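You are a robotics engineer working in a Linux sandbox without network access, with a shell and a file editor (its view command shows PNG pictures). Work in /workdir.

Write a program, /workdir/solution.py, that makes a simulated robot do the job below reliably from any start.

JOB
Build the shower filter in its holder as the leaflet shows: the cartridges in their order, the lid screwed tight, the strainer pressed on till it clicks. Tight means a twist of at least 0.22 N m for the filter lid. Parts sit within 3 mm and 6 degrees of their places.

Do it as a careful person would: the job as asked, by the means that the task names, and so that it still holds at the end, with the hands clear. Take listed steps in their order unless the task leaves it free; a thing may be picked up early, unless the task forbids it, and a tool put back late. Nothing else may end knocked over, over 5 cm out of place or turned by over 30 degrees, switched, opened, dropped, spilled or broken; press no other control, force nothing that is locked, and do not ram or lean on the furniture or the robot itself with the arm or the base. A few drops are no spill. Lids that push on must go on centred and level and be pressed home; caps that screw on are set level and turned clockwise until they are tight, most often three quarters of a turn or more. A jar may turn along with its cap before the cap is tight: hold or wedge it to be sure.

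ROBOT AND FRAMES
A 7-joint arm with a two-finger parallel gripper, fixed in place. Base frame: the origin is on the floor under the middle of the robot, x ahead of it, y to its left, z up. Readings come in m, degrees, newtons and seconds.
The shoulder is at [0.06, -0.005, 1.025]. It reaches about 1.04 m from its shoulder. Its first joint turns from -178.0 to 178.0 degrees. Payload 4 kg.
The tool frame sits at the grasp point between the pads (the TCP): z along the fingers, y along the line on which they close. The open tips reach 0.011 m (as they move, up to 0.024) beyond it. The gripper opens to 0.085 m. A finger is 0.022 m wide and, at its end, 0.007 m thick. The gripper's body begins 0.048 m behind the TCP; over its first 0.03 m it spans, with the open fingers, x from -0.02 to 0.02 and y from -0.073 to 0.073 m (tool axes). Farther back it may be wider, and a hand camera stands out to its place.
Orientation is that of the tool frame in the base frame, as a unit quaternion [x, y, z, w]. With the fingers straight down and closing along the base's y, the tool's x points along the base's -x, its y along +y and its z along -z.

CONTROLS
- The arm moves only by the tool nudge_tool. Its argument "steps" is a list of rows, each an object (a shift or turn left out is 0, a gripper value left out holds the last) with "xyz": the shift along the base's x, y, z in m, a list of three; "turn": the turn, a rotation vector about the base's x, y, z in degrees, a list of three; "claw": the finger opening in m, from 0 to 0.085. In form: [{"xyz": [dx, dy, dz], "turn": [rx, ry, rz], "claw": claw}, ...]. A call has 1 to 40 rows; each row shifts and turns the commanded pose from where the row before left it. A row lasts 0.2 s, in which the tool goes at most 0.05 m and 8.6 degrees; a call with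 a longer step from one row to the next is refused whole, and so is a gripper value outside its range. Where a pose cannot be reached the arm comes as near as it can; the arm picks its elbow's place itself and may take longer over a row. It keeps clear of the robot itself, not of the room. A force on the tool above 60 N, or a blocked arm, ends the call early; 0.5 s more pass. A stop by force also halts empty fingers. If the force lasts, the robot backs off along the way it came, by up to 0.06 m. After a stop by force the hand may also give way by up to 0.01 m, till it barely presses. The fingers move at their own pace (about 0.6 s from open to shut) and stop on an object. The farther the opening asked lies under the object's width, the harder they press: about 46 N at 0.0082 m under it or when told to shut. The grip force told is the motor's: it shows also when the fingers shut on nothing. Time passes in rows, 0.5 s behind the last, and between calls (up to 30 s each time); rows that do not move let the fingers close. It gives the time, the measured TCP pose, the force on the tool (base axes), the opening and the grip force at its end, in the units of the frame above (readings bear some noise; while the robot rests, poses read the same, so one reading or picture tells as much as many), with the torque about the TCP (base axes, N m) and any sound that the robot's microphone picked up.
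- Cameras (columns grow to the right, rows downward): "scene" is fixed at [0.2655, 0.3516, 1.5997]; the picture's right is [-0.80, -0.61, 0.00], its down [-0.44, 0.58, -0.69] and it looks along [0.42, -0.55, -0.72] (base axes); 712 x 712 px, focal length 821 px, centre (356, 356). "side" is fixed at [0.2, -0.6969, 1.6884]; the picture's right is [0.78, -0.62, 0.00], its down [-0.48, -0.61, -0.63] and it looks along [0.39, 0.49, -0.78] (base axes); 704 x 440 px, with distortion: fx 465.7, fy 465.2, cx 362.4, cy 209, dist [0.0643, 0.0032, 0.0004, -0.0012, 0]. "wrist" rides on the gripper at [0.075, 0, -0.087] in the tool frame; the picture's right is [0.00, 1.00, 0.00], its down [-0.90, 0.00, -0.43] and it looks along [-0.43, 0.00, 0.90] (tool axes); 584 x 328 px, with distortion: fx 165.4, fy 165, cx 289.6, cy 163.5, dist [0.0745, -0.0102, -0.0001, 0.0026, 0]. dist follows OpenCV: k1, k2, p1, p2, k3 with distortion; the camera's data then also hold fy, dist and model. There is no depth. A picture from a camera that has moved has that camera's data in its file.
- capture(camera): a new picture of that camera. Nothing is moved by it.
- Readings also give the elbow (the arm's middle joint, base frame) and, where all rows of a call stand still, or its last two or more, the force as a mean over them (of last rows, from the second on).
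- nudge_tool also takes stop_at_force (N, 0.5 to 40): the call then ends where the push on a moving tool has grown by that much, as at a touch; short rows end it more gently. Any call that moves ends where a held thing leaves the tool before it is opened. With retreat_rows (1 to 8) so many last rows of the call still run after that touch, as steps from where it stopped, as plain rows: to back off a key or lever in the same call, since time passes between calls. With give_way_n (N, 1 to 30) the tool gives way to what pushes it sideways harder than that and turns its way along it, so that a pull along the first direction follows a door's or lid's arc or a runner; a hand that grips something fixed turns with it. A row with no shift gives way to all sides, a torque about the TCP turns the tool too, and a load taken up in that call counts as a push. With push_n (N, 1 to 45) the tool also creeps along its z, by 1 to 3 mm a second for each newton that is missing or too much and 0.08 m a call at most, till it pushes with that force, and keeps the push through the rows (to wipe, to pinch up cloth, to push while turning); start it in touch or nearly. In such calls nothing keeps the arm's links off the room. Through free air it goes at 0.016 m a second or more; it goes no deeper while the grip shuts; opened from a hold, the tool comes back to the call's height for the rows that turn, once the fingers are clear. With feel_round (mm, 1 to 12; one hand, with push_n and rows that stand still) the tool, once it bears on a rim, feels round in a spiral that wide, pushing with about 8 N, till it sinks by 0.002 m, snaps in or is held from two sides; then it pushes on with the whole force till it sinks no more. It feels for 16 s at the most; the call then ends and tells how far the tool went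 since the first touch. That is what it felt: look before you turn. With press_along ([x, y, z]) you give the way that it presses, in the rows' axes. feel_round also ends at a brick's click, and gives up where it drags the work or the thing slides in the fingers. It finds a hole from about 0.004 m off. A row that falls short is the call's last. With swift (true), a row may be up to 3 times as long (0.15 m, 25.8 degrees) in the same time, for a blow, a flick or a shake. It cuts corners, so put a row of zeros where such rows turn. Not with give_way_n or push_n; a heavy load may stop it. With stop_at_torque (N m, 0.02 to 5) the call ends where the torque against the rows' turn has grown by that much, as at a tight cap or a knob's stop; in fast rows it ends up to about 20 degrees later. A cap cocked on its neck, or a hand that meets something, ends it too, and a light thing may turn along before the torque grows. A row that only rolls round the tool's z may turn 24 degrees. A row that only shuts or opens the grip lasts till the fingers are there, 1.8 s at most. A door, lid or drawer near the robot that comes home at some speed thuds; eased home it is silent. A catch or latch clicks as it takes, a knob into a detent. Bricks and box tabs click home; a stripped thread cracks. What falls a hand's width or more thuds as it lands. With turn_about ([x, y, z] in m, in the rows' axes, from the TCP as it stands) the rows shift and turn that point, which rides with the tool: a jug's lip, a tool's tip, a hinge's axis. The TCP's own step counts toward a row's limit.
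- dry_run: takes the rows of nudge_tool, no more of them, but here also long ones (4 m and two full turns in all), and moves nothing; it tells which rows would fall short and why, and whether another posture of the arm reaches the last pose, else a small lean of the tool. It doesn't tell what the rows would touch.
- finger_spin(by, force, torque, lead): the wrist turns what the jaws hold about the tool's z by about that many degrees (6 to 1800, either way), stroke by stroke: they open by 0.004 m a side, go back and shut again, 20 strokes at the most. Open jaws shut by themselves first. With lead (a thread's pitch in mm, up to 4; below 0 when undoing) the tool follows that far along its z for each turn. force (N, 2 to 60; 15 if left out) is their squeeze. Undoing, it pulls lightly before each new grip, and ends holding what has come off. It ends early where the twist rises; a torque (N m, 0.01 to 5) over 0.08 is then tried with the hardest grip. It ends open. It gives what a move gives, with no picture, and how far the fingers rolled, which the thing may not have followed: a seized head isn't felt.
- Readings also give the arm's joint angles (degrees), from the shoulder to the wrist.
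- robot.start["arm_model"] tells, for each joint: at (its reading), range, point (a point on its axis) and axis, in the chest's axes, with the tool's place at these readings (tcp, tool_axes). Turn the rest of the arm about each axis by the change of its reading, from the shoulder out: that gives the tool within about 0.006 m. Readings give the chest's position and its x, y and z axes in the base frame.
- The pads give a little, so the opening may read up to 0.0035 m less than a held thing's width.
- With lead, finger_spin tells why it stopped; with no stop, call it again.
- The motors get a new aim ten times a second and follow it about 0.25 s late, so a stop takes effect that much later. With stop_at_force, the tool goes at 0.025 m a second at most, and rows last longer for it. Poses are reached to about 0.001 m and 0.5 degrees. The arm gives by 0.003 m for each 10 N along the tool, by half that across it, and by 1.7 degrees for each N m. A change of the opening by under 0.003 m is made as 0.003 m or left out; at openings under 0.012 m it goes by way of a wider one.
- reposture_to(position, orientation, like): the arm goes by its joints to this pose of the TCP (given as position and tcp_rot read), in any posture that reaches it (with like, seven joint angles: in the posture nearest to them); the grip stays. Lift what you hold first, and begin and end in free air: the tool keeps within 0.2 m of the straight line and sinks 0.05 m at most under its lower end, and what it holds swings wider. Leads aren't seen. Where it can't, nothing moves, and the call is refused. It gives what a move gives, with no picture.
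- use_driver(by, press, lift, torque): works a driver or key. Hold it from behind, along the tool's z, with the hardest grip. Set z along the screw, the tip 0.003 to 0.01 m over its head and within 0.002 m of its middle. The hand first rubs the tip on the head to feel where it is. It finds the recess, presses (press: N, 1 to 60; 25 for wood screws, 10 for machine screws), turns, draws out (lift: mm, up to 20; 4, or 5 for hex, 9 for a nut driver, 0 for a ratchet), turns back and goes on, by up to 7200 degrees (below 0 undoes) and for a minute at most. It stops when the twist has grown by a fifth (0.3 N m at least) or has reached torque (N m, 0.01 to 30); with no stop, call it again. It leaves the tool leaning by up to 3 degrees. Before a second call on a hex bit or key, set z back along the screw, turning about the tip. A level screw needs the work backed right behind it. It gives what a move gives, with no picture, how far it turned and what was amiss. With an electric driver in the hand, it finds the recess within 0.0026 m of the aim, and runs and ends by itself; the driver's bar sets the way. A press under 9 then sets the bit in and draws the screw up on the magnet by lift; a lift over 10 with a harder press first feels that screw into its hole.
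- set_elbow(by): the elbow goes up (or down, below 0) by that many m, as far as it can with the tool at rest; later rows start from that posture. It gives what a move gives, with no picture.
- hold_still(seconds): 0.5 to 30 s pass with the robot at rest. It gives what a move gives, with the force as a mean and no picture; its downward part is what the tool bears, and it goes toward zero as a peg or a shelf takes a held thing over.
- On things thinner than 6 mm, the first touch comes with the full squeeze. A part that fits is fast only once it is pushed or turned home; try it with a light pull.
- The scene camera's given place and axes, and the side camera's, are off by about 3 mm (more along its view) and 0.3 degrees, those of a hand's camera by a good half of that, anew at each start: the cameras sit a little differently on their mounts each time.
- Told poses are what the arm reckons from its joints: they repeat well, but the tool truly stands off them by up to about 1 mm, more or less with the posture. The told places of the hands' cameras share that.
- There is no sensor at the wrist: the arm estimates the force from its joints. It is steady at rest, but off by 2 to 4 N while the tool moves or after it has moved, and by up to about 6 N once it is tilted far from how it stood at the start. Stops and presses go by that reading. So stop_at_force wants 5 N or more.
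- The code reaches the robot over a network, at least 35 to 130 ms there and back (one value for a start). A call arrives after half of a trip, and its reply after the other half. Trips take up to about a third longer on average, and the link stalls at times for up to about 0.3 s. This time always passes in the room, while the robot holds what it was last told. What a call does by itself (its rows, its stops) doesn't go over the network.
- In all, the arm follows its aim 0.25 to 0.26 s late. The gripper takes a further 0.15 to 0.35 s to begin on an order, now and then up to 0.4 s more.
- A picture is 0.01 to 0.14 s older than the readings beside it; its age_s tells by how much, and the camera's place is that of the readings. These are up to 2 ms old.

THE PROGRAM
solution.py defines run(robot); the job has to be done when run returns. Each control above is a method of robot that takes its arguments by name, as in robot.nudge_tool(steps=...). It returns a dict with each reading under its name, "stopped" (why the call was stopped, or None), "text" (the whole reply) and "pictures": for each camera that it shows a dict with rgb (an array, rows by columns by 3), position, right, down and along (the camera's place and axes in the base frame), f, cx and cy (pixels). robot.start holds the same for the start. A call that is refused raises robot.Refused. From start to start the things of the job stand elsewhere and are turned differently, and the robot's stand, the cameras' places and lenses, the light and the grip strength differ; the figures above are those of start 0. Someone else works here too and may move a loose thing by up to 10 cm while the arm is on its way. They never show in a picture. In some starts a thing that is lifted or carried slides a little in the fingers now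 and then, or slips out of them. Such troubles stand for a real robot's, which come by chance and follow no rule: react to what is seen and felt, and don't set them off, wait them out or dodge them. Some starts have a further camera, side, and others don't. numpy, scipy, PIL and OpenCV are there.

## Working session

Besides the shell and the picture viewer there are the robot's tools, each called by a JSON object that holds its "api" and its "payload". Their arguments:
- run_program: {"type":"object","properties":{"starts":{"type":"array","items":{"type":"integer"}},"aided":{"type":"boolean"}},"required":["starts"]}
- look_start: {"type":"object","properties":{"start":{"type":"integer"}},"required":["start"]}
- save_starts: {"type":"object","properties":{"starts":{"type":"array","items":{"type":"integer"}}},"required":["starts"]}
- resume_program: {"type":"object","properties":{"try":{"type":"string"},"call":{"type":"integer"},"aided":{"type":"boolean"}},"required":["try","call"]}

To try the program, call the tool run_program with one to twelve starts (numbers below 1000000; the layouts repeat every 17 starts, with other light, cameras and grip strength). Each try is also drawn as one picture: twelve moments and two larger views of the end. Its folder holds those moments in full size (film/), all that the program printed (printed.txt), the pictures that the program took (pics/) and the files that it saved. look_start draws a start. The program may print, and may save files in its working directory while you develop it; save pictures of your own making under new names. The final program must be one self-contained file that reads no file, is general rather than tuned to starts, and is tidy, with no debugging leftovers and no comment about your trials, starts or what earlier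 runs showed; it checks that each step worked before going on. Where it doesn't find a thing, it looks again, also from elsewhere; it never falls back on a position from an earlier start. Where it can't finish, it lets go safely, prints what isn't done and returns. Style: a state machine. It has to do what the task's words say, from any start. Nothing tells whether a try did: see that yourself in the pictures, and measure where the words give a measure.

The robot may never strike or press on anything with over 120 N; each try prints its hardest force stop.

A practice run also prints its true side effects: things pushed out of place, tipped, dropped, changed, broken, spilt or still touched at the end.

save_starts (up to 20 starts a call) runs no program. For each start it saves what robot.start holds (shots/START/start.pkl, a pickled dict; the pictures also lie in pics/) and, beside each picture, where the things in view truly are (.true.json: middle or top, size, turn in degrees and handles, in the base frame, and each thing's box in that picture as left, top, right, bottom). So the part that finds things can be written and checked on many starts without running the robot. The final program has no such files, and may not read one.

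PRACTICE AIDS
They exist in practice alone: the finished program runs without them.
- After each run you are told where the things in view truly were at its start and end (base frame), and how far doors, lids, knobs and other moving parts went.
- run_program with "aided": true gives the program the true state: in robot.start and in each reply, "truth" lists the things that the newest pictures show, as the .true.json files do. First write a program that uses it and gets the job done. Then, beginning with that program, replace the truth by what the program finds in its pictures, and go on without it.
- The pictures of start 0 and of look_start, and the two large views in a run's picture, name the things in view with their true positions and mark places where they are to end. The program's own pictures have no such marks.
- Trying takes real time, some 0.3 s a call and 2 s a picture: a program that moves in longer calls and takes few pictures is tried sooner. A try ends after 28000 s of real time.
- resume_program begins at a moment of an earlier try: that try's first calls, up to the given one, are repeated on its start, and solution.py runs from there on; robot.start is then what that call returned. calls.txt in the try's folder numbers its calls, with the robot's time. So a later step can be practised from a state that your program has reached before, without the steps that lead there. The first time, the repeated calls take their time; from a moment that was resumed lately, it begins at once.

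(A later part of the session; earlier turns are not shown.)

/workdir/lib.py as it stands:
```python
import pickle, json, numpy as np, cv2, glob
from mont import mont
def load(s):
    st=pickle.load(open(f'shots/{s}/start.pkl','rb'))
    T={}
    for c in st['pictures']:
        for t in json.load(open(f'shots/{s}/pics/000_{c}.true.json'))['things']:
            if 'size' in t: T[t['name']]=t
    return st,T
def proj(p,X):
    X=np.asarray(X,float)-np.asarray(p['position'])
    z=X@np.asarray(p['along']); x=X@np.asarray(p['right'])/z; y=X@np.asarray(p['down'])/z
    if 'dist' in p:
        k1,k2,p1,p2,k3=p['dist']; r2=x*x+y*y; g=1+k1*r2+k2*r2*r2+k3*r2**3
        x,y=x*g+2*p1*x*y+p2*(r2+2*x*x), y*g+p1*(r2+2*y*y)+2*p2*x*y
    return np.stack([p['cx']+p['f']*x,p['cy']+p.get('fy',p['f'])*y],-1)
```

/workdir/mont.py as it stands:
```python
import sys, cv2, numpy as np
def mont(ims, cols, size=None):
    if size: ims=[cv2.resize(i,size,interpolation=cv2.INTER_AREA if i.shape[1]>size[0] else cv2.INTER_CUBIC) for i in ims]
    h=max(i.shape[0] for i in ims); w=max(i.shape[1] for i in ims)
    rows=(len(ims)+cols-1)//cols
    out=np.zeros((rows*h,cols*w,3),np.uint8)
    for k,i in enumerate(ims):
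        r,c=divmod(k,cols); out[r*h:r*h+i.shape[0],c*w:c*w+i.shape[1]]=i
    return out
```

View /workdir/v/leaf.png

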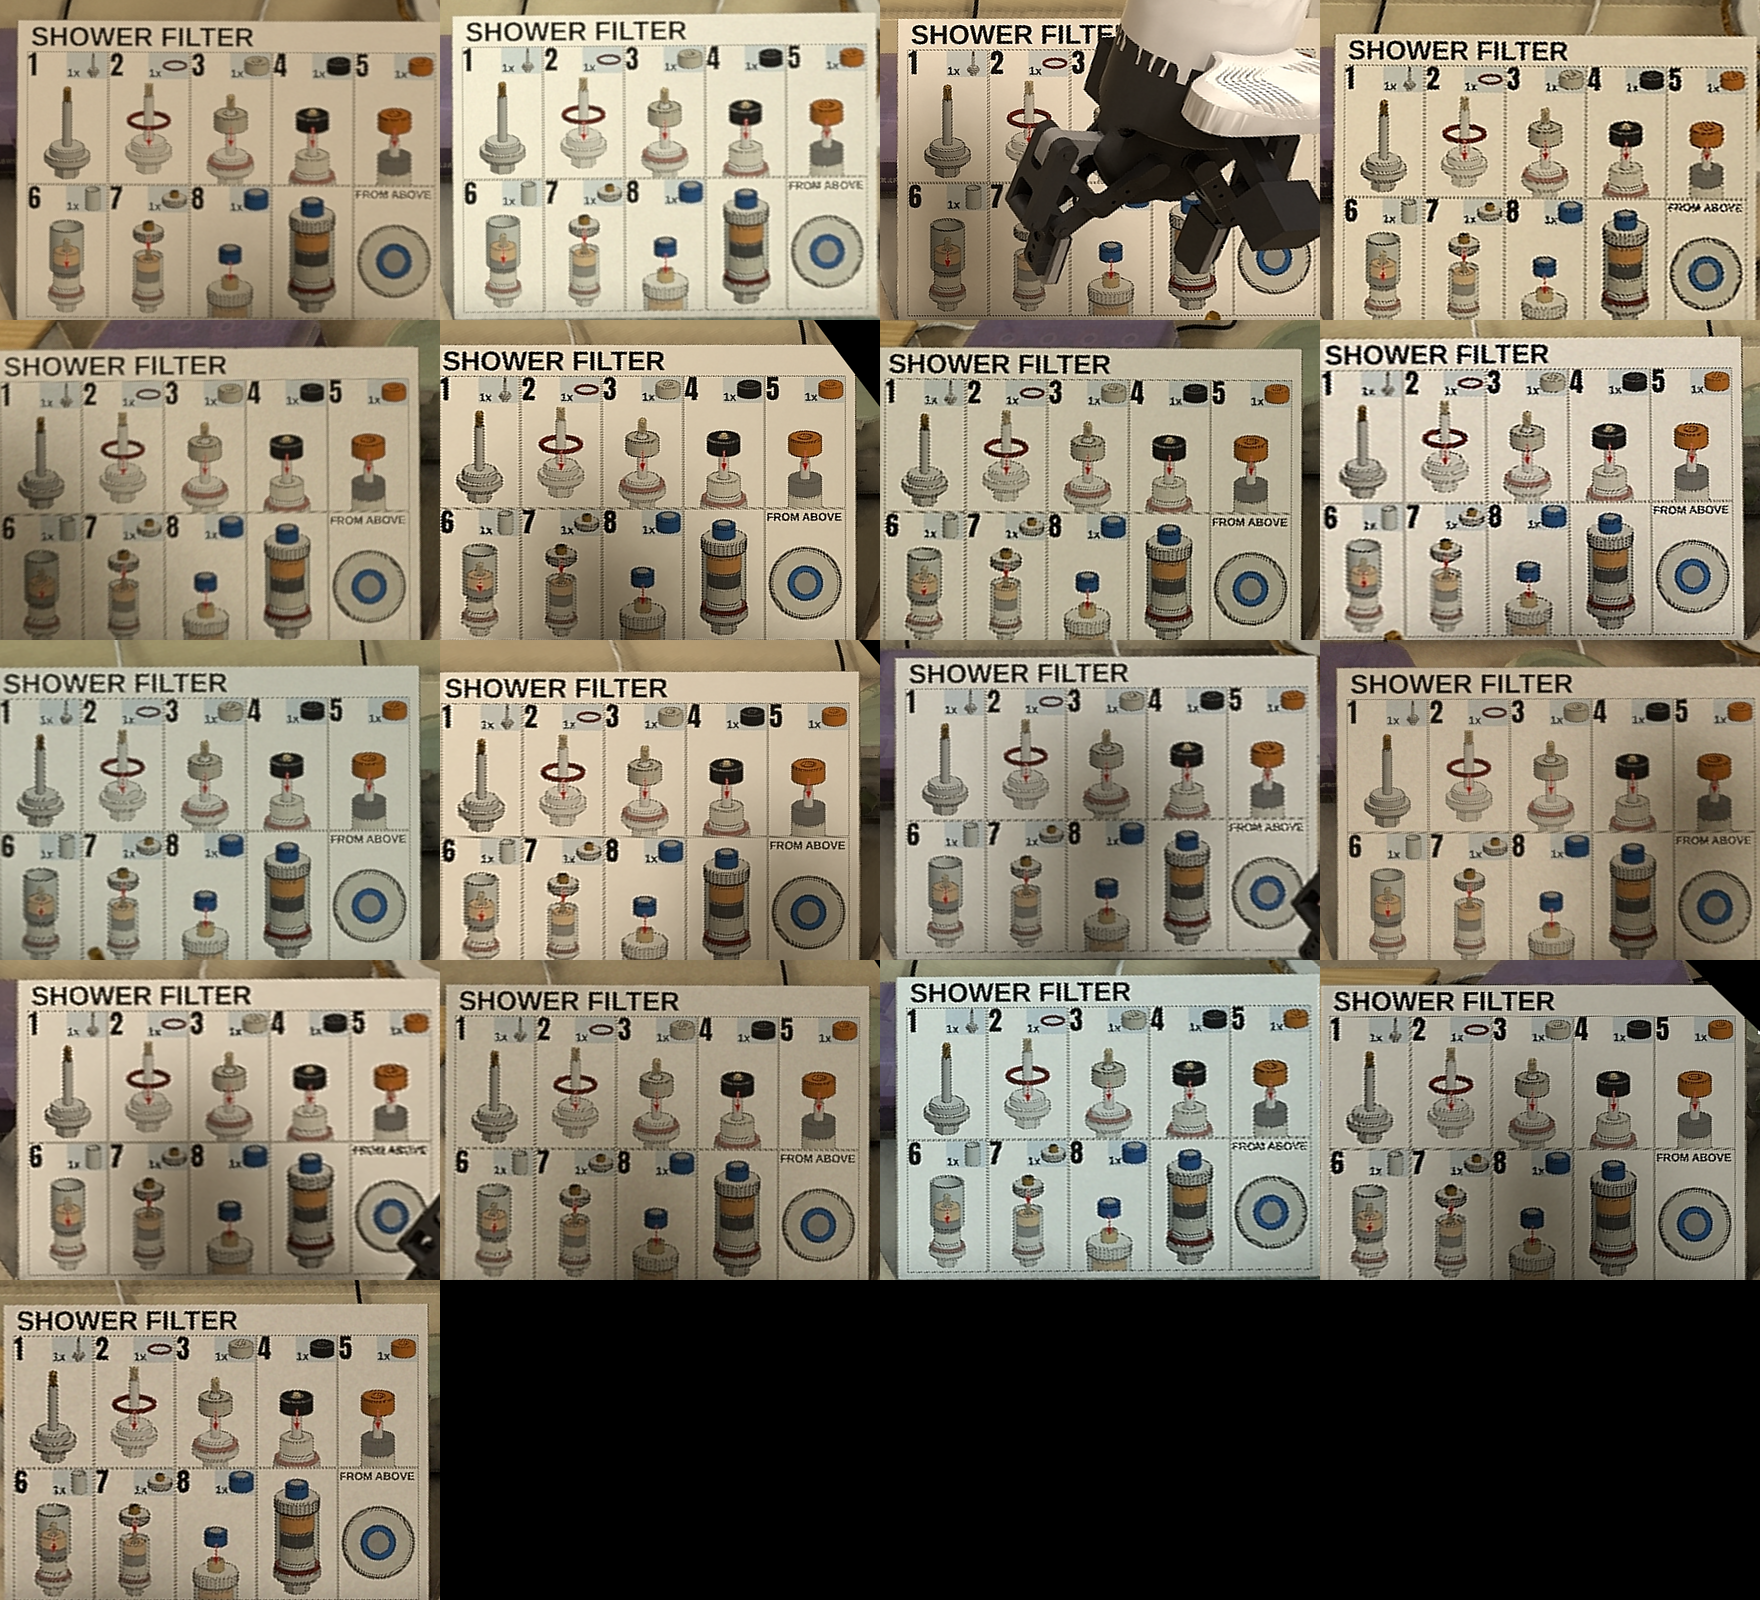

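View /workdir/v/z.png

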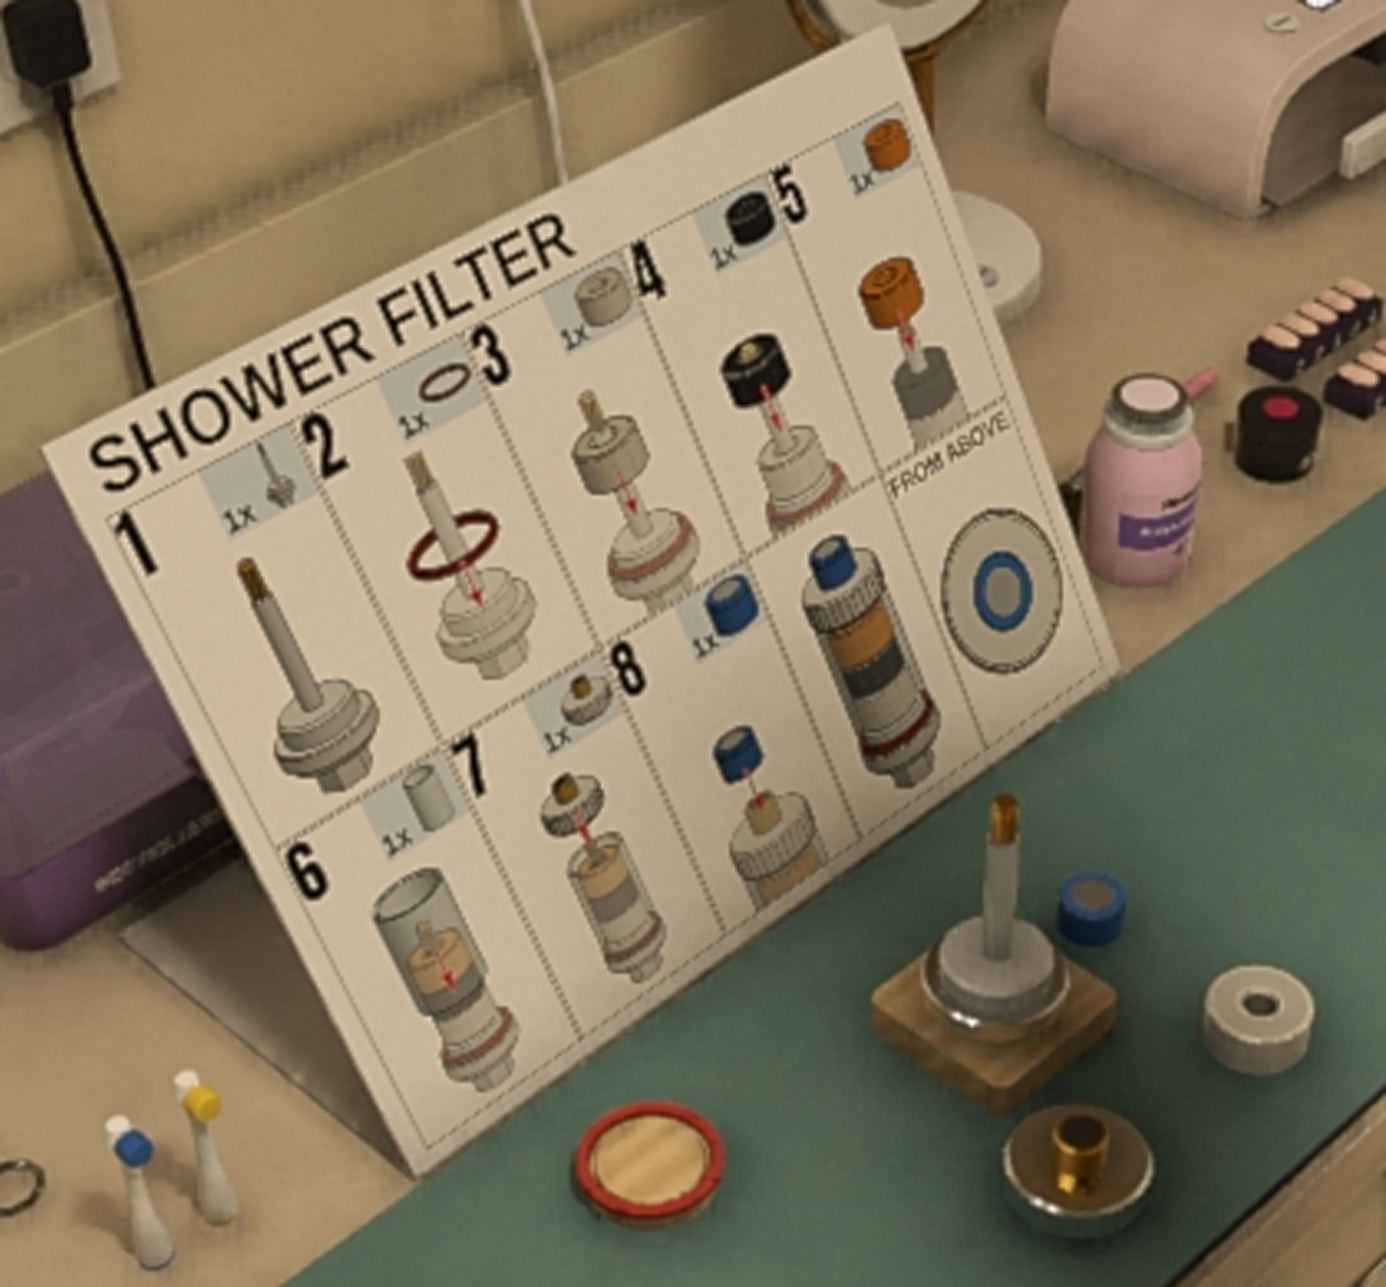

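```bash
cd /workdir; cat > base.py <<'E'
import numpy as np, cv2, pickle, time
from scipy.spatial.transform import Rotation as Rot
DOWN=Rot.from_quat([0,1,0,0])
def down(yaw): return Rot.from_euler('z',yaw,degrees=True)*DOWN
class A:
    def __init__(s,robot):
        s.r=robot; s.last=robot.start; s.log=[]; s.T={}; s.upd(robot.start)
    def upd(s,o):
        s.last=o if 'position' in o else s.last
        tr=o.get('truth')
        if tr:
            if isinstance(tr,dict): tr=tr.get('things',tr)
            for t in tr: s.T[t['name']]=t
        return o
    @property
    def p(s): return np.array(s.last['position'])
    @property
    def R(s): return Rot.from_quat(s.last['tcp_rot'])
    def show(s,tag):
        o=s.last; print(tag,'t',o.get('t'),'p',o['position'],'q',o['tcp_rot'],'F',o['force'],'M',o['ft_torque'],'w',o['gripper_width'],o['gripper_force'],'stop',o['stopped'], {k:o[k] for k in o if k not in ('t','position','tcp_rot','force','ft_torque','gripper_width','gripper_force','stopped','text','pictures','truth','joint angles','elbow','chest position','chest axes','arm_model')})
    def nudge(s,steps,**k): return s.upd(s.r.nudge_tool(steps=steps,**k))
    def go(s,p=None,R=None,claw=None,step=0.04,astep=8,**k):
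        d=np.zeros(3) if p is None else np.array(p)-s.p
        rv=np.zeros(3) if R is None else (R*s.R.inv()).as_rotvec(degrees=True)
        n=int(max(1,np.ceil(np.linalg.norm(d)/step),np.ceil(np.linalg.norm(rv)/astep)))
        rows=[{'xyz':(d/n).tolist(),'turn':(rv/n).tolist()} for _ in range(n)]
        if claw is not None: rows[0]['claw']=claw
        for i in range(0,n,40): o=s.nudge(rows[i:i+40],**k)
        return o
    def claw(s,w): return s.nudge([{'claw':w}])
    def pic(s,tag,cam='wrist'):
        o=s.upd(s.r.capture(camera=cam)); p=dict(o['pictures'][cam]); p['tcp']=s.last['position']; p['q']=s.last['tcp_rot']; p['truth']=dict(s.T); p['w']=s.last['gripper_width']
        s.log.append((tag,p)); return p
    def save(s): pickle.dump(s.log,open('log.pkl','wb'))
E
cat base.py > solution.py; cat >> solution.py <<'E'
def run(robot):
    a=A(robot); print(type(robot.start['truth']), str(robot.start['truth'])[:300])
    C={n:np.array(t['centre']) for n,t in a.T.items()}
    f=C['filter foot']
    t0=time.time()
    o=a.go([f[0],f[1],1.0],down(0)); print(o['text']); print(o.keys(), list(o['pictures']), time.time()-t0)
    o=robot.capture(camera='wrist'); print(o['text'], o.keys())
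    a.pic('foot_hi')
    a.go([f[0],f[1],.945]); a.show('a'); a.pic('foot')
    a.go([f[0],f[1],.90]); a.show('a'); a.pic('foot_lo')
    a.go([f[0],f[1],.86]); a.show('a'); a.pic('foot_lo2')
    a.go([f[0],f[1],1.0])
    for n,z in [('red seal',.84),('filter lid',.86),('blue strainer',.84),('white filter cartridge',.84),('clear sleeve',.90)]:
        c=C[n]
        a.go([c[0],c[1],.97],down(0)); a.go([c[0],c[1],z]); a.show(n); a.pic(n)
        a.go([c[0]+0.04,c[1],z+0.0]) if n in('filter lid','white filter cartridge') else None
        if n in('filter lid','white filter cartridge'): a.pic(n+'2')
        a.go([c[0],c[1],.97])
    a.save()
E
```

```text
(no output)
```

{"api": "run_program", "payload": {"starts": [7], "aided": true}}

```text
start 7: the program ran to its end; ended at 35 s after 34 calls; force stops 0; side effects: none; picture: runs/002_start7/film.png
truly, at the start (base frame, m): red seal middle [0.679, 0.096, 0.819], turned -89.0 degrees; white filter cartridge middle [0.579, -0.304, 0.818], turned 47.0 degrees; black filter cartridge middle [0.558, 0.291, 0.818], turned -29.0 degrees; orange filter cartridge middle [0.551, -0.216, 0.818], turned 163.0 degrees; clear sleeve middle [0.557, 0.024, 0.844], turned -164.0 degrees; filter lid middle [0.608, -0.388, 0.825], turned -16.0 degrees; blue strainer middle [0.735, -0.351, 0.816], turned 69.0 degrees; filter foot middle [0.643, -0.055, 0.868], turned -89.0 degrees; filter work board middle [0.628, -0.056, 0.812], turned -89.0 degrees
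truly, at the end (base frame, m): red seal middle [0.679, 0.096, 0.819], turned -89.0 degrees; white filter cartridge middle [0.579, -0.304, 0.818], turned 47.0 degrees; black filter cartridge middle [0.558, 0.291, 0.818], turned -29.0 degrees; orange filter cartridge middle [0.551, -0.216, 0.818], turned 163.0 degrees; clear sleeve middle [0.557, 0.024, 0.844], turned -164.0 degrees; filter lid middle [0.608, -0.388, 0.825], turned -16.0 degrees; blue strainer middle [0.735, -0.351, 0.816], turned 69.0 degrees; filter foot middle [0.643, -0.055, 0.868], turned -88.0 degrees; filter work board middle [0.628, -0.056, 0.812], turned -89.0 degrees; filter leaflet middle [0.846, -0.05, 0.933], turned -89.0 degrees; spare toothbrush head middle [0.787, 0.218, 0.838], turned -89.0 degrees; spare toothbrush head middle [0.786, 0.248, 0.838], turned -89.0 degrees; nail care drawer middle [0.738, -0.152, 0.659], slid to 0.0 (shut 0.0, open 0.425); tweezers middle [0.794, 0.324, 0.803], turned -9.0 degrees; dabber dish middle [0.811, -0.336, 0.89], slid to -0.0 (shut 0.0, open 0.004); eyelash curler middle [0.859, 0.31, 0.803], turned 9.0 degrees
truly, parts that move: dabber dish slides from 0 (shut) to 4 (open) mm: -0 at the start, -0 to -0 on the way, -0 at the end; wax warmer dial turns from 0 (shut) to 140 (open) degrees: 0 at the start, 0 to 0 on the way, 0 at the end; nail care drawer slides from 0 (shut) to 425 (open) mm: 0 at the start, 0 to 0 on the way, 0 at the end; roller set lid turns from 0 (shut) to 92 (open) degrees: -0 at the start, -0 to -0 on the way, -0 at the end; makeup drawer slides from 0 (shut) to 425 (open) mm: 0 at the start, 0 to 0 on the way, 0 at the end
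ipper_width: 0.0853
gripper_force: 0.1
joint angles: [147.2, -55.2, 106.3, 57.5, 52.5, 96.4, 158.1]
elbow: [0.3549, -0.174, 1.2699]
joints allow a turn about the tool's z of: [360.0, -20.0]
chest position: [0.0001, -0.0, 1.0248]
chest axes: [[1.0, 0.0, 0.0], [0.0, 1.0, 0.0], [0.0, 0.0, 1.0]]
dict_keys(['stopped', 'text', 't', 'position', 'tcp_rot', 'force', 'ft_torque', 'gripper_width', 'gripper_force', 'joint angles', 'elbow', "joints allow a turn about the tool's z of", 'chest position', 'chest axes', 'truth', 'pictures']) [] 4.546061038970947
taken dict_keys(['stopped', 'text', 'taken', 'truth', 'pictures'])
a t 4.0 p [0.6428, -0.0558, 0.9454] q [0.002, 1.0, 0.0, 0.001] F [-0.7, 0.1, 0.6] M [-0.18, -0.11, 0.16] w 0.0853 0.1 stop None {"joints allow a turn about the tool's z of": [360.0, -20.0]}
a t 5.7 p [0.6433, -0.0549, 0.8996] q [0.001, 1.0, 0.0, 0.001] F [0.4, -1.5, 1.1] M [0.16, 0.11, 0.28] w 0.0853 0.0 stop None {"joints allow a turn about the tool's z of": [360.0, -30.0]}
a t 6.5 p [0.6451, -0.0547, 0.8803] q [0.001, 1.0, -0.002, 0.012] F [-4.5, -1.1, 33.9] M [0.12, -0.09, 0.25] w 0.0853 0.0 stop None {"joints allow a turn about the tool's z of": [360.0, -30.0]}
red seal t 12.7 p [0.6792, 0.0957, 0.8395] q [0.0, 1.0, -0.001, -0.001] F [-0.1, 0.3, -0.8] M [0.0, -0.05, 0.18] w 0.0853 0.1 stop None {"joints allow a turn about the tool's z of": [330.0, -30.0]}
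filter lid t 20.1 p [0.6229, -0.2733, 0.9641] q [0.005, 1.0, 0.001, 0.003] F [0.0, 1.6, 0.2] M [-0.26, -0.09, 0.15] w 0.0853 0.0 stop None {'out of reach, approached as far as the arm can': 'row 1 (row 1: joint 6, 7 at its end (1 is at the shoulder); short by 0.024 m and 0.0 degrees)', "joints allow a turn about the tool's z of": [350.0, 0.0]}
blue strainer t 23.1 p [0.6223, -0.2807, 0.9572] q [0.014, 1.0, 0.001, 0.003] F [-0.2, 0.2, 0.2] M [0.0, -0.1, 0.14] w 0.0853 0.0 stop None {'out of reach, approached as far as the arm can': 'row 1 (row 1: joint 6, 7 at its end (1 is at the shoulder); short by 0.033 m and 0.0 degrees)', "joints allow a turn about the tool's z of": [350.0, 0.0]}
white filter cartridge t 26.4 p [0.5794, -0.3043, 0.8396] q [0.001, 1.0, 0.001, -0.002] F [-1.0, -0.7, 1.1] M [0.08, -0.16, 0.27] w 0.0853 0.1 stop None {"joints allow a turn about the tool's z of": [350.0, 0.0]}
clear sleeve t 32.9 p [0.5572, 0.0243, 0.8997] q [-0.003, 1.0, -0.002, -0.001] F [-0.4, 0.1, 0.7] M [-0.04, -0.22, 0.3] w 0.0853 0.0 stop None {"joints allow a turn about the tool's z of": [350.0, -50.0]}
```

```bash
cd /workdir; ls runs/002_start7 runs/002_start7/*/; head -c 900 runs/002_start7/printed.txt; echo; head -5 runs/002_start7/calls.txt; python3 -c "
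from lib import *
L=pickle.load(open('runs/002_start7/log.pkl','rb'))
print([t for t,p in L])
ims=[cv2.resize(p['rgb'][90:290,190:390,::-1],None,fx=2.4,fy=2.4,interpolation=cv2.INTER_CUBIC) for t,p in L if t in ('foot_hi','foot','foot_lo','foot_lo2','red seal','white filter cartridge','white filter cartridge2','clear sleeve')]
cv2.imwrite('v/a.png',mont(ims,4))
for s in range(17):
    st,T=load(s); print(s,st['joint angles'])
"
```

```text
runs/002_start7:
calls.txt
film
film.png
log.pkl
pics
printed.txt
solution.py

runs/002_start7/film/:
00_0s.png
01_6s.png
02_6s.png
03_13s.png
04_13s.png
05_19s.png
06_19s.png
07_25s.png
08_25s.png
09_32s.png
10_32s.png
11_35s.png

runs/002_start7/pics/:
000_scene.json
000_scene.png
000_side.json
000_side.png
000_wrist.json
000_wrist.png
002_wrist.json
002_wrist.png
003_wrist.json
003_wrist.png
005_wrist.json
005_wrist.png
008_wrist.json
008_wrist.png
010_wrist.json
010_wrist.png
015_wrist.json
015_wrist.png
020_wrist.json
020_wrist.png
022_wrist.json
022_wrist.png
026_wrist.json
026_wrist.png
031_wrist.json
031_wrist.png
033_wrist.json
033_wrist.png
038_wrist.json
038_wrist.png
<class 'list'> [{'name': 'red seal', 'centre': [0.679, 0.096, 0.819], 'size': [0.056, 0.054, 0.005], 'yaw': -89.0, 'tilt': 0, 'foot_top_z': [0.817, 0.822]}, {'name': 'white filter cartridge', 'centre': [0.579, -0.304, 0.818], 'size': [0.042, 0.04, 0.02], 'yaw': 47.0, 'tilt': 0, 'foot_top_z': [0.808, 0.828]}, {'nam
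t: 2.9
position: [0.6436, -0.0543, 1.0006]
tcp_rot: [0.001, 1.0, 0.0, 0.001]
force: [-0.2, -1.1, 1.0]
ft_torque: [0.22, -0.05, -0.09]
gripper_width: 0.0853
gripper_force: 0.1
joint angles: [147.2, -55.2, 106.3, 57.5, 52.5, 96.4, 158.1]
elbow: [0.3549, -0.174, 1.2699]
joints allow a turn about the tool's z of: [360.0, -20.0]
chest position: [0.0001, -0.0, 1.0248]
chest axes: [[1.0, 0.0, 0.0], [0.0, 1.0, 0.0], [0.0, 0.0, 1.0]]
dict_keys(['stopped', 'text', 't', 'position', 'tcp_rot', 'force', 'ft_torque', 'gripper_width', 'gripper_force', 'joint angles', 'elbow', "joints allow a 
1 2.9 s nudge_tool
2 3.0 s capture
3 3.0 s capture
4 4.0 s nudge_tool
5 4.0 s capture
['foot_hi', 'foot', 'foot_lo', 'foot_lo2', 'red seal', 'filter lid', 'filter lid2', 'blue strainer', 'white filter cartridge', 'white filter cartridge2', 'clear sleeve']
0 [-3.5, 12.8, 29.3, 76.3, -6.3, 92.4, -148.2]
1 [-25.5, 26.2, 26.3, 69.5, -11.2, 86.9, -130.2]
2 [-31.7, 23.8, -68.9, 77.1, 22.2, 93.6, 146.0]
3 [-50.0, 2.9, 2.5, 88.0, -0.2, 89.1, -127.5]
4 [110.4, -27.6, 69.6, 86.4, 26.4, 102.5, 143.0]
5 [111.5, -28.3, 69.4, 88.0, 26.9, 101.4, 141.2]
6 [30.1, 13.6, -8.7, 73.8, 2.0, 92.8, 141.4]
7 [110.6, -25.5, 71.6, 89.7, 24.4, 98.0, 142.8]
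8 [54.7, 35.1, 96.1, 87.9, -35.1, 95.2, -140.9]
9 [44.2, 32.1, 92.8, 86.1, -32.2, 94.8, -133.8]
10 [23.1, 11.0, 43.5, 78.7, -7.6, 93.2, -160.5]
11 [12.0, 12.5, 33.0, 80.2, -6.8, 89.3, -159.5]
12 [122.0, -33.7, 81.8, 91.0, 33.3, 93.5, 140.8]
13 [-0.2, 1.7, -20.4, 80.4, 0.6, 98.0, 160.0]
14 [-30.5, 13.7, 16.1, 71.0, -3.8, 95.7, -134.3]
15 [109.6, -32.0, 67.4, 90.7, 30.0, 101.0, 140.6]
16 [-46.1, 27.6, -74.0, 85.3, 26.4, 86.9, 152.5]
```

View /workdir/v/a.png

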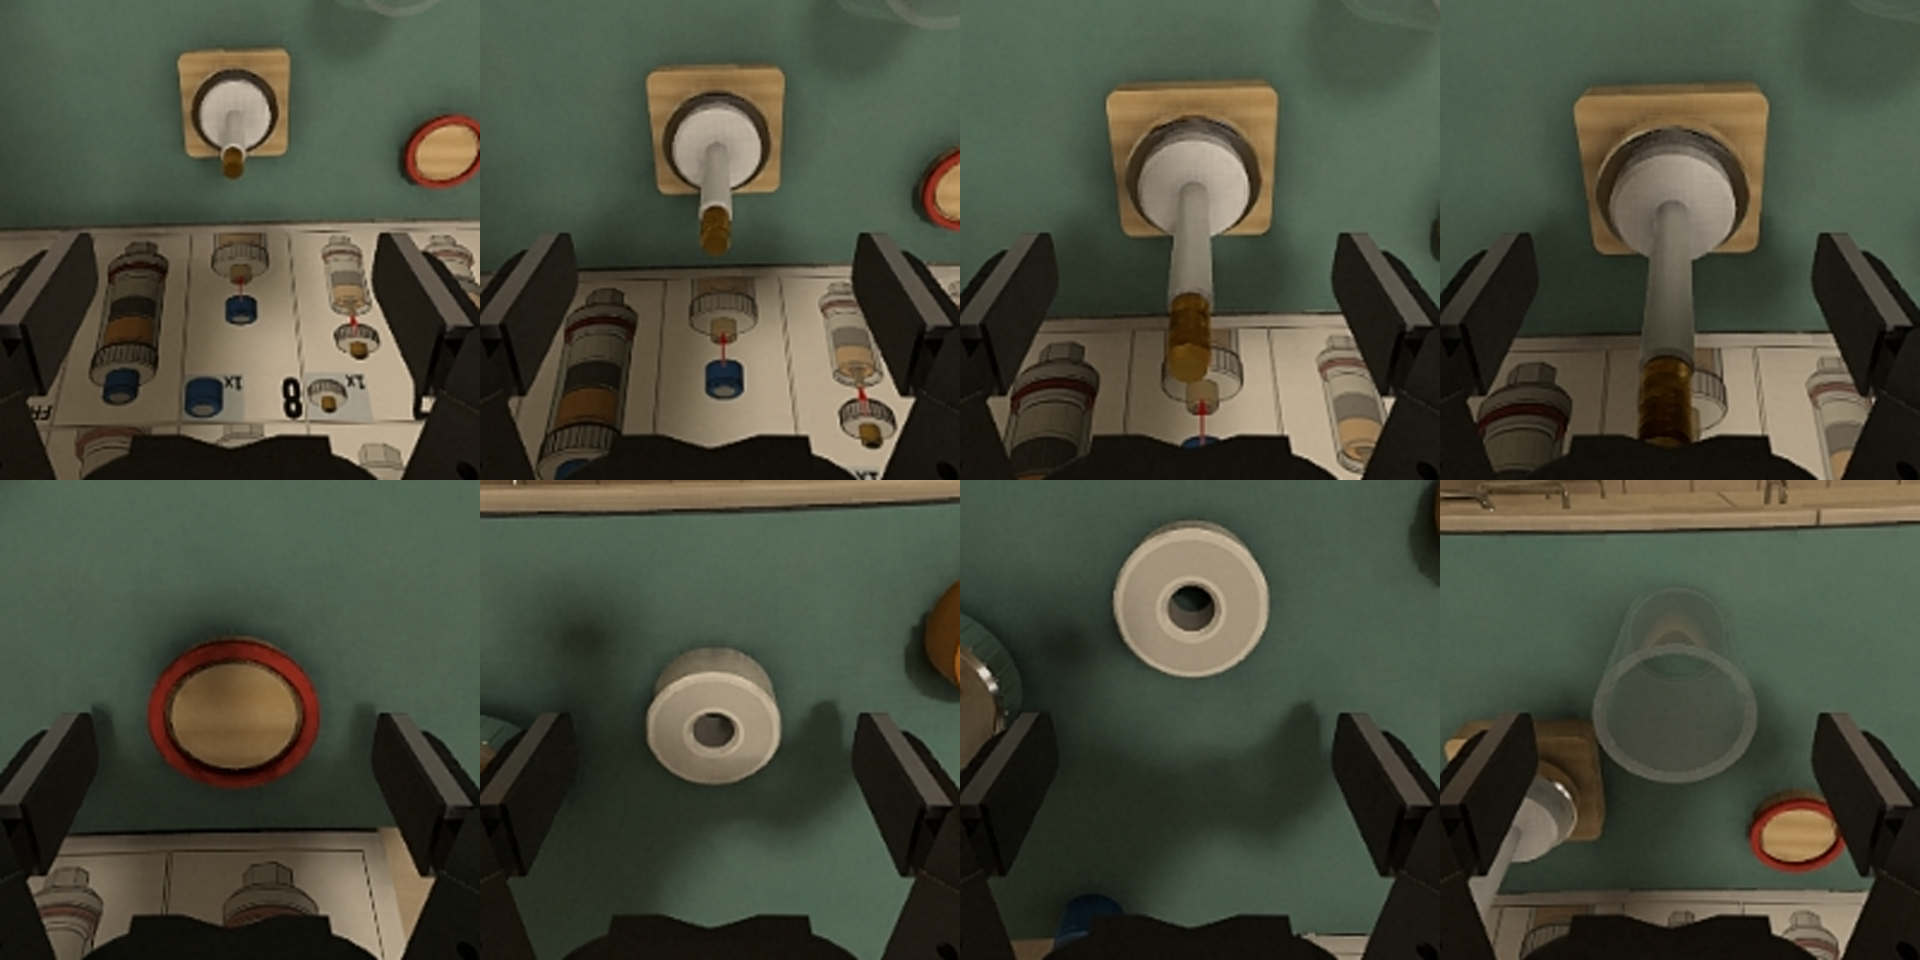

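```bash
cd /workdir; cat > kin.py <<'E'
import numpy as np
from scipy.spatial.transform import Rotation as Rot
def rodr(k,a):
    K=np.array([[0,-k[2],k[1]],[k[2],0,-k[0]],[-k[1],k[0],0]])
    return np.eye(3)+np.sin(a)*K+(1-np.cos(a))*K@K
class Kin:
    def __init__(s,st):
        m=st['arm_model']; s.at=np.array(m['at']); s.rng=np.array(m['range'])
        C=np.array(st['chest axes']).T; c=np.array(st['chest position'])
        s.pt=np.array(m['point'])@C.T+c; s.ax=np.array(m['axis'])@C.T; s.ax/=np.linalg.norm(s.ax,axis=1)[:,None]
        s.tcp=C@m['tcp']+c; s.R0=C@np.array(m['tool_axes']).T
    def fk(s,q):
        R=np.eye(3); t=np.zeros(3); P=[];Ax=[]
        for i in range(7):
            P.append(R@s.pt[i]+t); Ax.append(R@s.ax[i])
            Ri=rodr(s.ax[i],np.radians(q[i]-s.at[i])); t=R@(s.pt[i]-Ri@s.pt[i])+t; R=R@Ri
        return R@s.tcp+t,R@s.R0,np.array(P),np.array(Ax)
    def ik(s,p,Rt,q0,it=60):
        q=np.array(q0,float)
        for _ in range(it):
            x,R,P,Ax=s.fk(q)
            e=np.r_[p-x,0.3*Rot.from_matrix(Rt@R.T).as_rotvec()]
            if np.linalg.norm(e)<2e-4: return q
            J=np.vstack([np.cross(Ax,x-P).T,0.3*Ax.T]); W=np.diag([1,1,.15,1,1,1,1.])
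            dq=np.degrees(W@J.T@np.linalg.solve(J@W@J.T+1e-4*np.eye(6),e))
            q=np.clip(q+dq*min(1,20/np.abs(dq).max()),s.rng[:,0],s.rng[:,1])
        return None
def hand(yaw,lean):
    return (Rot.from_euler('z',yaw,degrees=True)*Rot.from_euler('y',-lean,degrees=True)*Rot.from_quat([1,0,0,0]))
E
python3 -c "
from lib import *; from kin import *
np.set_printoptions(precision=3,suppress=True,linewidth=150)
st,T=load(7); k=Kin(st)
x,R,P,Ax=k.fk([147.2, -55.2, 106.3, 57.5, 52.5, 96.4, 158.1]); print(x,R)
x,R,P,Ax=k.fk([0]*7); print(x,R,P,Ax)
print(hand(0,35).as_matrix())
for r in (0.32,.38,.45,.55,.65,.75,.86,.92):
  for z in (0.83,0.98):
    out=[]
    for lean in (0,20,35):
      s=''
      for yaw in range(0,181,15):
        q=k.ik(np.array([.06+r,0,z]),hand(yaw,lean).as_matrix(),[0,30,0,80,0,60,yaw*.9])
        s+='.' if q is None else ('o' if (np.minimum(q-k.rng[:,0],k.rng[:,1]-q)[[1,3,5]]).min()>8 else '-')
      out.append(s)
    print(r,z,out, k.ik(np.array([.06+r,0,z]),hand(0,35).as_matrix(),[0,30,0,80,0,60,0]))
"
```

```text
[ 0.643 -0.054  1.001] [[-1.     0.003  0.001]
 [ 0.003  1.     0.   ]
 [-0.001  0.    -1.   ]]
[0.06  0.001 2.069] [[-1.  0. -0.]
 [-0. -1. -0.]
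 [-0. -0.  1.]] [[ 0.06  -0.     0.896]
 [ 0.06  -0.005  1.025]
 [ 0.06  -0.012  1.235]
 [ 0.06  -0.005  1.446]
 [ 0.06   0.001  1.654]
 [ 0.06   0.001  1.76 ]
 [ 0.06   0.001  1.927]] [[ 0.  0.  1.]
 [ 0.  1.  0.]
 [ 0. -0. -1.]
 [ 0.  1. -0.]
 [ 0. -0. -1.]
 [ 0.  1. -0.]
 [ 0.  0. -1.]]
[[ 0.819  0.     0.574]
 [ 0.    -1.     0.   ]
 [ 0.574  0.    -0.819]]
0.32 0.83 ['oooooooooooo.', '..--oooooooo.', '....-ooooooo.'] None
0.32 0.98 ['oooooooooooo.', 'oooooooooooo.', '---ooooooooo.'] [ -0.669 -13.767  -0.079 143.253  -1.344  15.522   1.783]
0.38 0.83 ['oooooooooooo.', 'oooooooooooo.', '...ooooooooo.'] None
0.38 0.98 ['oooooooooooo.', 'oooooooooooo.', 'oooooooooooo.'] [ -0.622  -4.178  -0.237 136.305  -1.053  12.876   1.346]
0.45 0.83 ['oooooooooooo.', 'oooooooooooo.', '-ooooooooooo.'] [ -0.502  29.501  -0.267 138.506   0.14  -23.002   0.179]
0.45 0.98 ['oooooooooooo.', 'oooooooooooo.', 'ooooooooooo-.'] [ -0.599   5.292  -0.333 126.675  -0.57   13.039   0.804]
0.55 0.83 ['oooooooooooo.', 'oooooooooooo.', 'oooooooooo-..'] [ -0.387  35.038  -0.233 120.349   0.055 -10.382   0.195]
0.55 0.98 ['oooooooooooo.', 'oooooooooooo.', 'ooooooooo....'] [ -0.387  17.212  -0.215 110.703  -0.195  17.089   0.384]
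0.65 0.83 ['oooooooooooo.', 'ooooooooo-...', 'oooooooo.....'] [ -0.277  42.468  -0.164 100.729  -0.122   1.805   0.323]
0.65 0.98 ['oooooooooooo.', 'oooooooo.....', 'ooooooo......'] [-0.225 28.699 -0.083 91.969 -0.145 24.337  0.291]
0.75 0.83 ['.............', 'ooooo........', 'oooooo.......'] [-0.147 51.847 -0.013 77.944 -0.292 15.212  0.413]
0.75 0.98 ['.............', 'oooo.........', 'ooooo........'] [-0.111 41.198  0.056 68.866 -0.215 34.94   0.293]
0.86 0.83 ['.............', '.............', 'ooo..........'] [-0.047 66.804  0.221 43.085 -0.431 35.113  0.358]
0.86 0.98 ['.............', '.............', 'oo...........'] [-0.054 60.961  0.292 28.219 -0.392 55.813  0.245]
0.92 0.83 ['.............', '.............', '.............'] None
0.92 0.98 ['.............', '.............', '.............'] None
```

```bash
cd /workdir; cat >> base.py <<'E'
def posture(a,k,p,R):
    az=np.degrees(np.arctan2(p[1],p[0]-.06))
    M=R.as_matrix(); yaw=np.degrees(np.arctan2(M[0,1],-M[1,1]))
    best=None
    for j5 in (0,60,-60):
        q=k.ik(np.array(p),M,[az,30,0,80,j5,60,np.clip((yaw-az+180)%360-180,-170,170)])
        if q is not None: break
    print('posture',np.round(q,1) if q is not None else None)
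    o=a.upd(a.r.reposture_to(position=list(map(float,p)),orientation=R.as_quat().tolist(),like=q.tolist()))
    print(o['joint angles'],o['t'])
E
cat kin.py base.py > solution.py; cat >> solution.py <<'E'
def run(robot):
    a=A(robot); k=Kin(robot.start)
    C={n:np.array(t['centre']) for n,t in a.T.items()}
    posture(a,k,[.42,-.1,1.12],hand(0,0))
    a.pic('survey')
    f=C['filter foot']
    a.go([f[0],f[1],.97],hand(0,35)); a.show('a'); print(a.last['joint angles']); a.pic('over')
    a.go([f[0],f[1],.90]); a.show('a'); print(a.last['joint angles']); a.pic('over2')
    a.go([f[0],f[1],1.0])
    for n,yaw,z,back in [('red seal',110,.845,.0),('filter foot',-150,.86,0.0),('filter lid',-170,.845,-0.0),('blue strainer',-130,.845,0)]:
        c=C[n]; d=np.array([np.cos(np.radians(yaw)),np.sin(np.radians(yaw)),0])
        try: posture(a,k,[c[0]+.06*d[0],c[1]+.06*d[1],1.02],hand(yaw,-45))
        except Exception as e: print(e); continue
        a.go([c[0]+.06*d[0],c[1]+.06*d[1],z],stop_at_force=10); a.show(n)
        a.go([c[0]-.012*d[0],c[1]-.012*d[1],z],stop_at_force=10); a.show(n); a.pic(n)
        a.go([c[0]+.06*d[0],c[1]+.06*d[1],z]); a.go([c[0]+.06*d[0],c[1]+.06*d[1],1.02])
    a.save()
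E
```

```text
(no output)
```

{"api": "run_program", "payload": {"starts": [4], "aided": true}}

```text
start 4: the program ran to its end; ended at 71 s after 25 calls; force stops 0; side effects: none; picture: runs/003_start4/film.png
truly, at the start (base frame, m): red seal middle [0.574, -0.068, 0.819], turned -94.0 degrees; white filter cartridge middle [0.562, -0.557, 0.818], turned 15.0 degrees; black filter cartridge middle [0.481, 0.14, 0.818], turned 133.0 degrees; orange filter cartridge middle [0.475, -0.416, 0.818], turned -11.0 degrees; clear sleeve middle [0.452, -0.102, 0.844], turned -134.0 degrees; filter lid middle [0.398, -0.518, 0.825], turned 96.0 degrees; blue strainer middle [0.494, -0.541, 0.816], turned -111.0 degrees; filter foot middle [0.525, -0.215, 0.868], turned -94.0 degrees; filter work board middle [0.51, -0.214, 0.812], turned -94.0 degrees
truly, at the end (base frame, m): red seal middle [0.574, -0.068, 0.819], turned -94.0 degrees; white filter cartridge middle [0.562, -0.557, 0.818], turned 15.0 degrees; black filter cartridge middle [0.481, 0.14, 0.818], turned 133.0 degrees; orange filter cartridge middle [0.475, -0.416, 0.818], turned -11.0 degrees; clear sleeve middle [0.452, -0.102, 0.844], turned -134.0 degrees; filter lid middle [0.432, -0.475, 0.825], turned 98.0 degrees; blue strainer middle [0.494, -0.541, 0.816], turned -111.0 degrees; dabber dish middle [0.667, -0.51, 0.89], slid to -0.0 (shut 0.0, open 0.004); polish remover dabber middle [0.667, -0.51, 0.841], turned -94.0 degrees; gel pot lid middle [0.66, -0.62, 0.827], turned -94.0 degrees; gel polish pot middle [0.66, -0.62, 0.811], turned -94.0 degrees; filter foot middle [0.525, -0.215, 0.868], turned -94.0 degrees; first false fingernail middle [0.656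, -0.688, 0.82], turned -94.0 degrees; second false fingernail middle [0.655, -0.704, 0.82], turned -94.0 degrees; filter work board middle [0.51, -0.214, 0.812], turned -94.0 degrees; third false fingernail middle [0.654, -0.72, 0.82], turned -94.0 degrees
truly, parts that move: dabber dish slides from 0 (shut) to 4 (open) mm: -0 at the start, -0 to -0 on the way, -0 at the end; nail care drawer slides from 0 (shut) to 425 (open) mm: 0 at the start, 0 to 0 on the way, 0 at the end; wax warmer dial turns from 0 (shut) to 140 (open) degrees: 0 at the start, 0 to 0 on the way, 0 at the end; sanitizer start button slides from 0 (shut) to 2 (open) mm: -0 at the start, -0 to -0 on the way, -0 at the end; makeup drawer slides from 0 (shut) to 425 (open) mm: 0 at the start, 0 to 0 on the way, 0 at the end
posture [-15.8   8.1  -0.1  84.    0.   87.8  15.7]
[-12.7, 8.0, 3.4, 84.1, -0.2, 87.8, 15.9] 7.2
a t 9.3 p [0.5252, -0.2146, 0.9697] q [0.954, 0.002, 0.3, -0.003] F [-1.2, 0.0, 1.0] M [-0.26, -0.01, -0.03] w 0.0851 0.0 stop None {"joints allow a turn about the tool's z of": [260.0, -210.0]}
[-51.1, 17.9, -17.6, 113.3, -36.4, 25.0, 65.9]
a t 10.4 p [0.5246, -0.2157, 0.9006] q [0.953, 0.001, 0.302, -0.003] F [-1.3, -0.5, 1.0] M [-0.25, -0.03, -0.01] w 0.0851 0.1 stop None {"joints allow a turn about the tool's z of": [280.0, -210.0]}
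[-58.5, 27.8, -28.4, 118.7, -44.5, 10.6, 78.5]
posture [27.6 27.   4.2 93.8 46.3 70.6 65.6]
[27.1, 27.0, 3.6, 93.6, 46.3, 70.9, 65.6] 16.8
red seal t 24.5 p [0.5532, -0.0119, 0.845] q [0.531, 0.757, -0.219, 0.313] F [-0.7, -1.1, 1.6] M [-0.03, -0.07, 0.26] w 0.0851 0.0 stop None {"joints allow a turn about the tool's z of": [320.0, -140.0]}
red seal t 28.0 p [0.578, -0.0799, 0.845] q [0.532, 0.756, -0.219, 0.312] F [-1.6, -1.1, -0.4] M [-0.19, -0.02, 0.19] w 0.0851 0.1 stop None {"joints allow a turn about the tool's z of": [330.0, -130.0]}
posture [-61.3  22.3  -4.6 101.8 -49.6  64.  -66.9]
[-59.8, 22.3, -2.4, 102.1, -50.7, 64.4, -65.9] 39.8
filter foot t 46.9 p [0.4736, -0.2438, 0.8602] q [-0.239, 0.892, 0.099, 0.372] F [-1.9, -0.2, 3.6] M [-0.3, 0.06, -0.17] w 0.0851 0.0 stop None {"joints allow a turn about the tool's z of": [140.0, -330.0]}
filter foot t 50.3 p [0.5353, -0.209, 0.8599] q [-0.238, 0.892, 0.098, 0.372] F [-2.1, -1.4, 1.5] M [-0.11, -0.35, -0.11] w 0.0851 0.0 stop None {"joints allow a turn about the tool's z of": [130.0, -340.0]}
posture [-86.   40.8  -4.4  68.9 -43.3  77.4 -74.8]
[-85.4, 40.8, -3.1, 69.1, -44.4, 77.8, -74.2] 55.5
filter lid t 64.0 p [0.3397, -0.5281, 0.8459] q [-0.08, 0.92, 0.034, 0.383] F [-2.3, -1.2, 3.1] M [-0.15, 0.16, 0.05] w 0.0851 0.1 stop None {"joints allow a turn about the tool's z of": [130.0, -300.0]}
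filter lid t 67.5 p [0.4094, -0.516, 0.8451] q [-0.079, 0.92, 0.034, 0.383] F [-3.1, -0.6, 1.7] M [-0.21, -0.15, -0.16] w 0.0851 0.1 stop None {"joints allow a turn about the tool's z of": [120.0, -310.0]}
posture None
'NoneType' object has no attribute 'tolist'
```

```bash
cd /workdir; python3 -c "
from lib import *
L=dict(pickle.load(open('runs/003_start4/log.pkl','rb')))
ims=[cv2.resize(L[t]['rgb'][110:290,200:380,::-1],None,fx=3.2,fy=3.2,interpolation=cv2.INTER_CUBIC) for t in ('over','over2','red seal','filter foot','filter lid')]
im=cv2.resize(L['survey']['rgb'][...,::-1],(576,324)); ims.append(im)
cv2.imwrite('v/a.png',mont(ims,3))
for t,p in L.items(): print(t,p['truth']['filter lid']['centre'],p['position'],p['along'])
"
```

```text
survey [0.398, -0.518, 0.825] [ 0.4952 -0.1004  1.2083] [-0.4289 -0.0044 -0.9034]
over [0.398, -0.518, 0.825] [ 0.5366 -0.216   1.0845] [ 0.1654  0.0049 -0.9862]
over2 [0.398, -0.518, 0.825] [ 0.5356 -0.2164  1.0154] [ 0.1663  0.0055 -0.9861]
red seal [0.398, -0.518, 0.825] [0.5395 0.029  0.8543] [ 0.3198 -0.8858 -0.3364]
filter foot [0.398, -0.518, 0.825] [ 0.4348 -0.2659  0.8684] [ 0.8187  0.4693 -0.331 ]
filter lid [0.432, -0.475, 0.825] [ 0.2958 -0.5354  0.8536] [ 0.9294  0.1626 -0.3313]
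```

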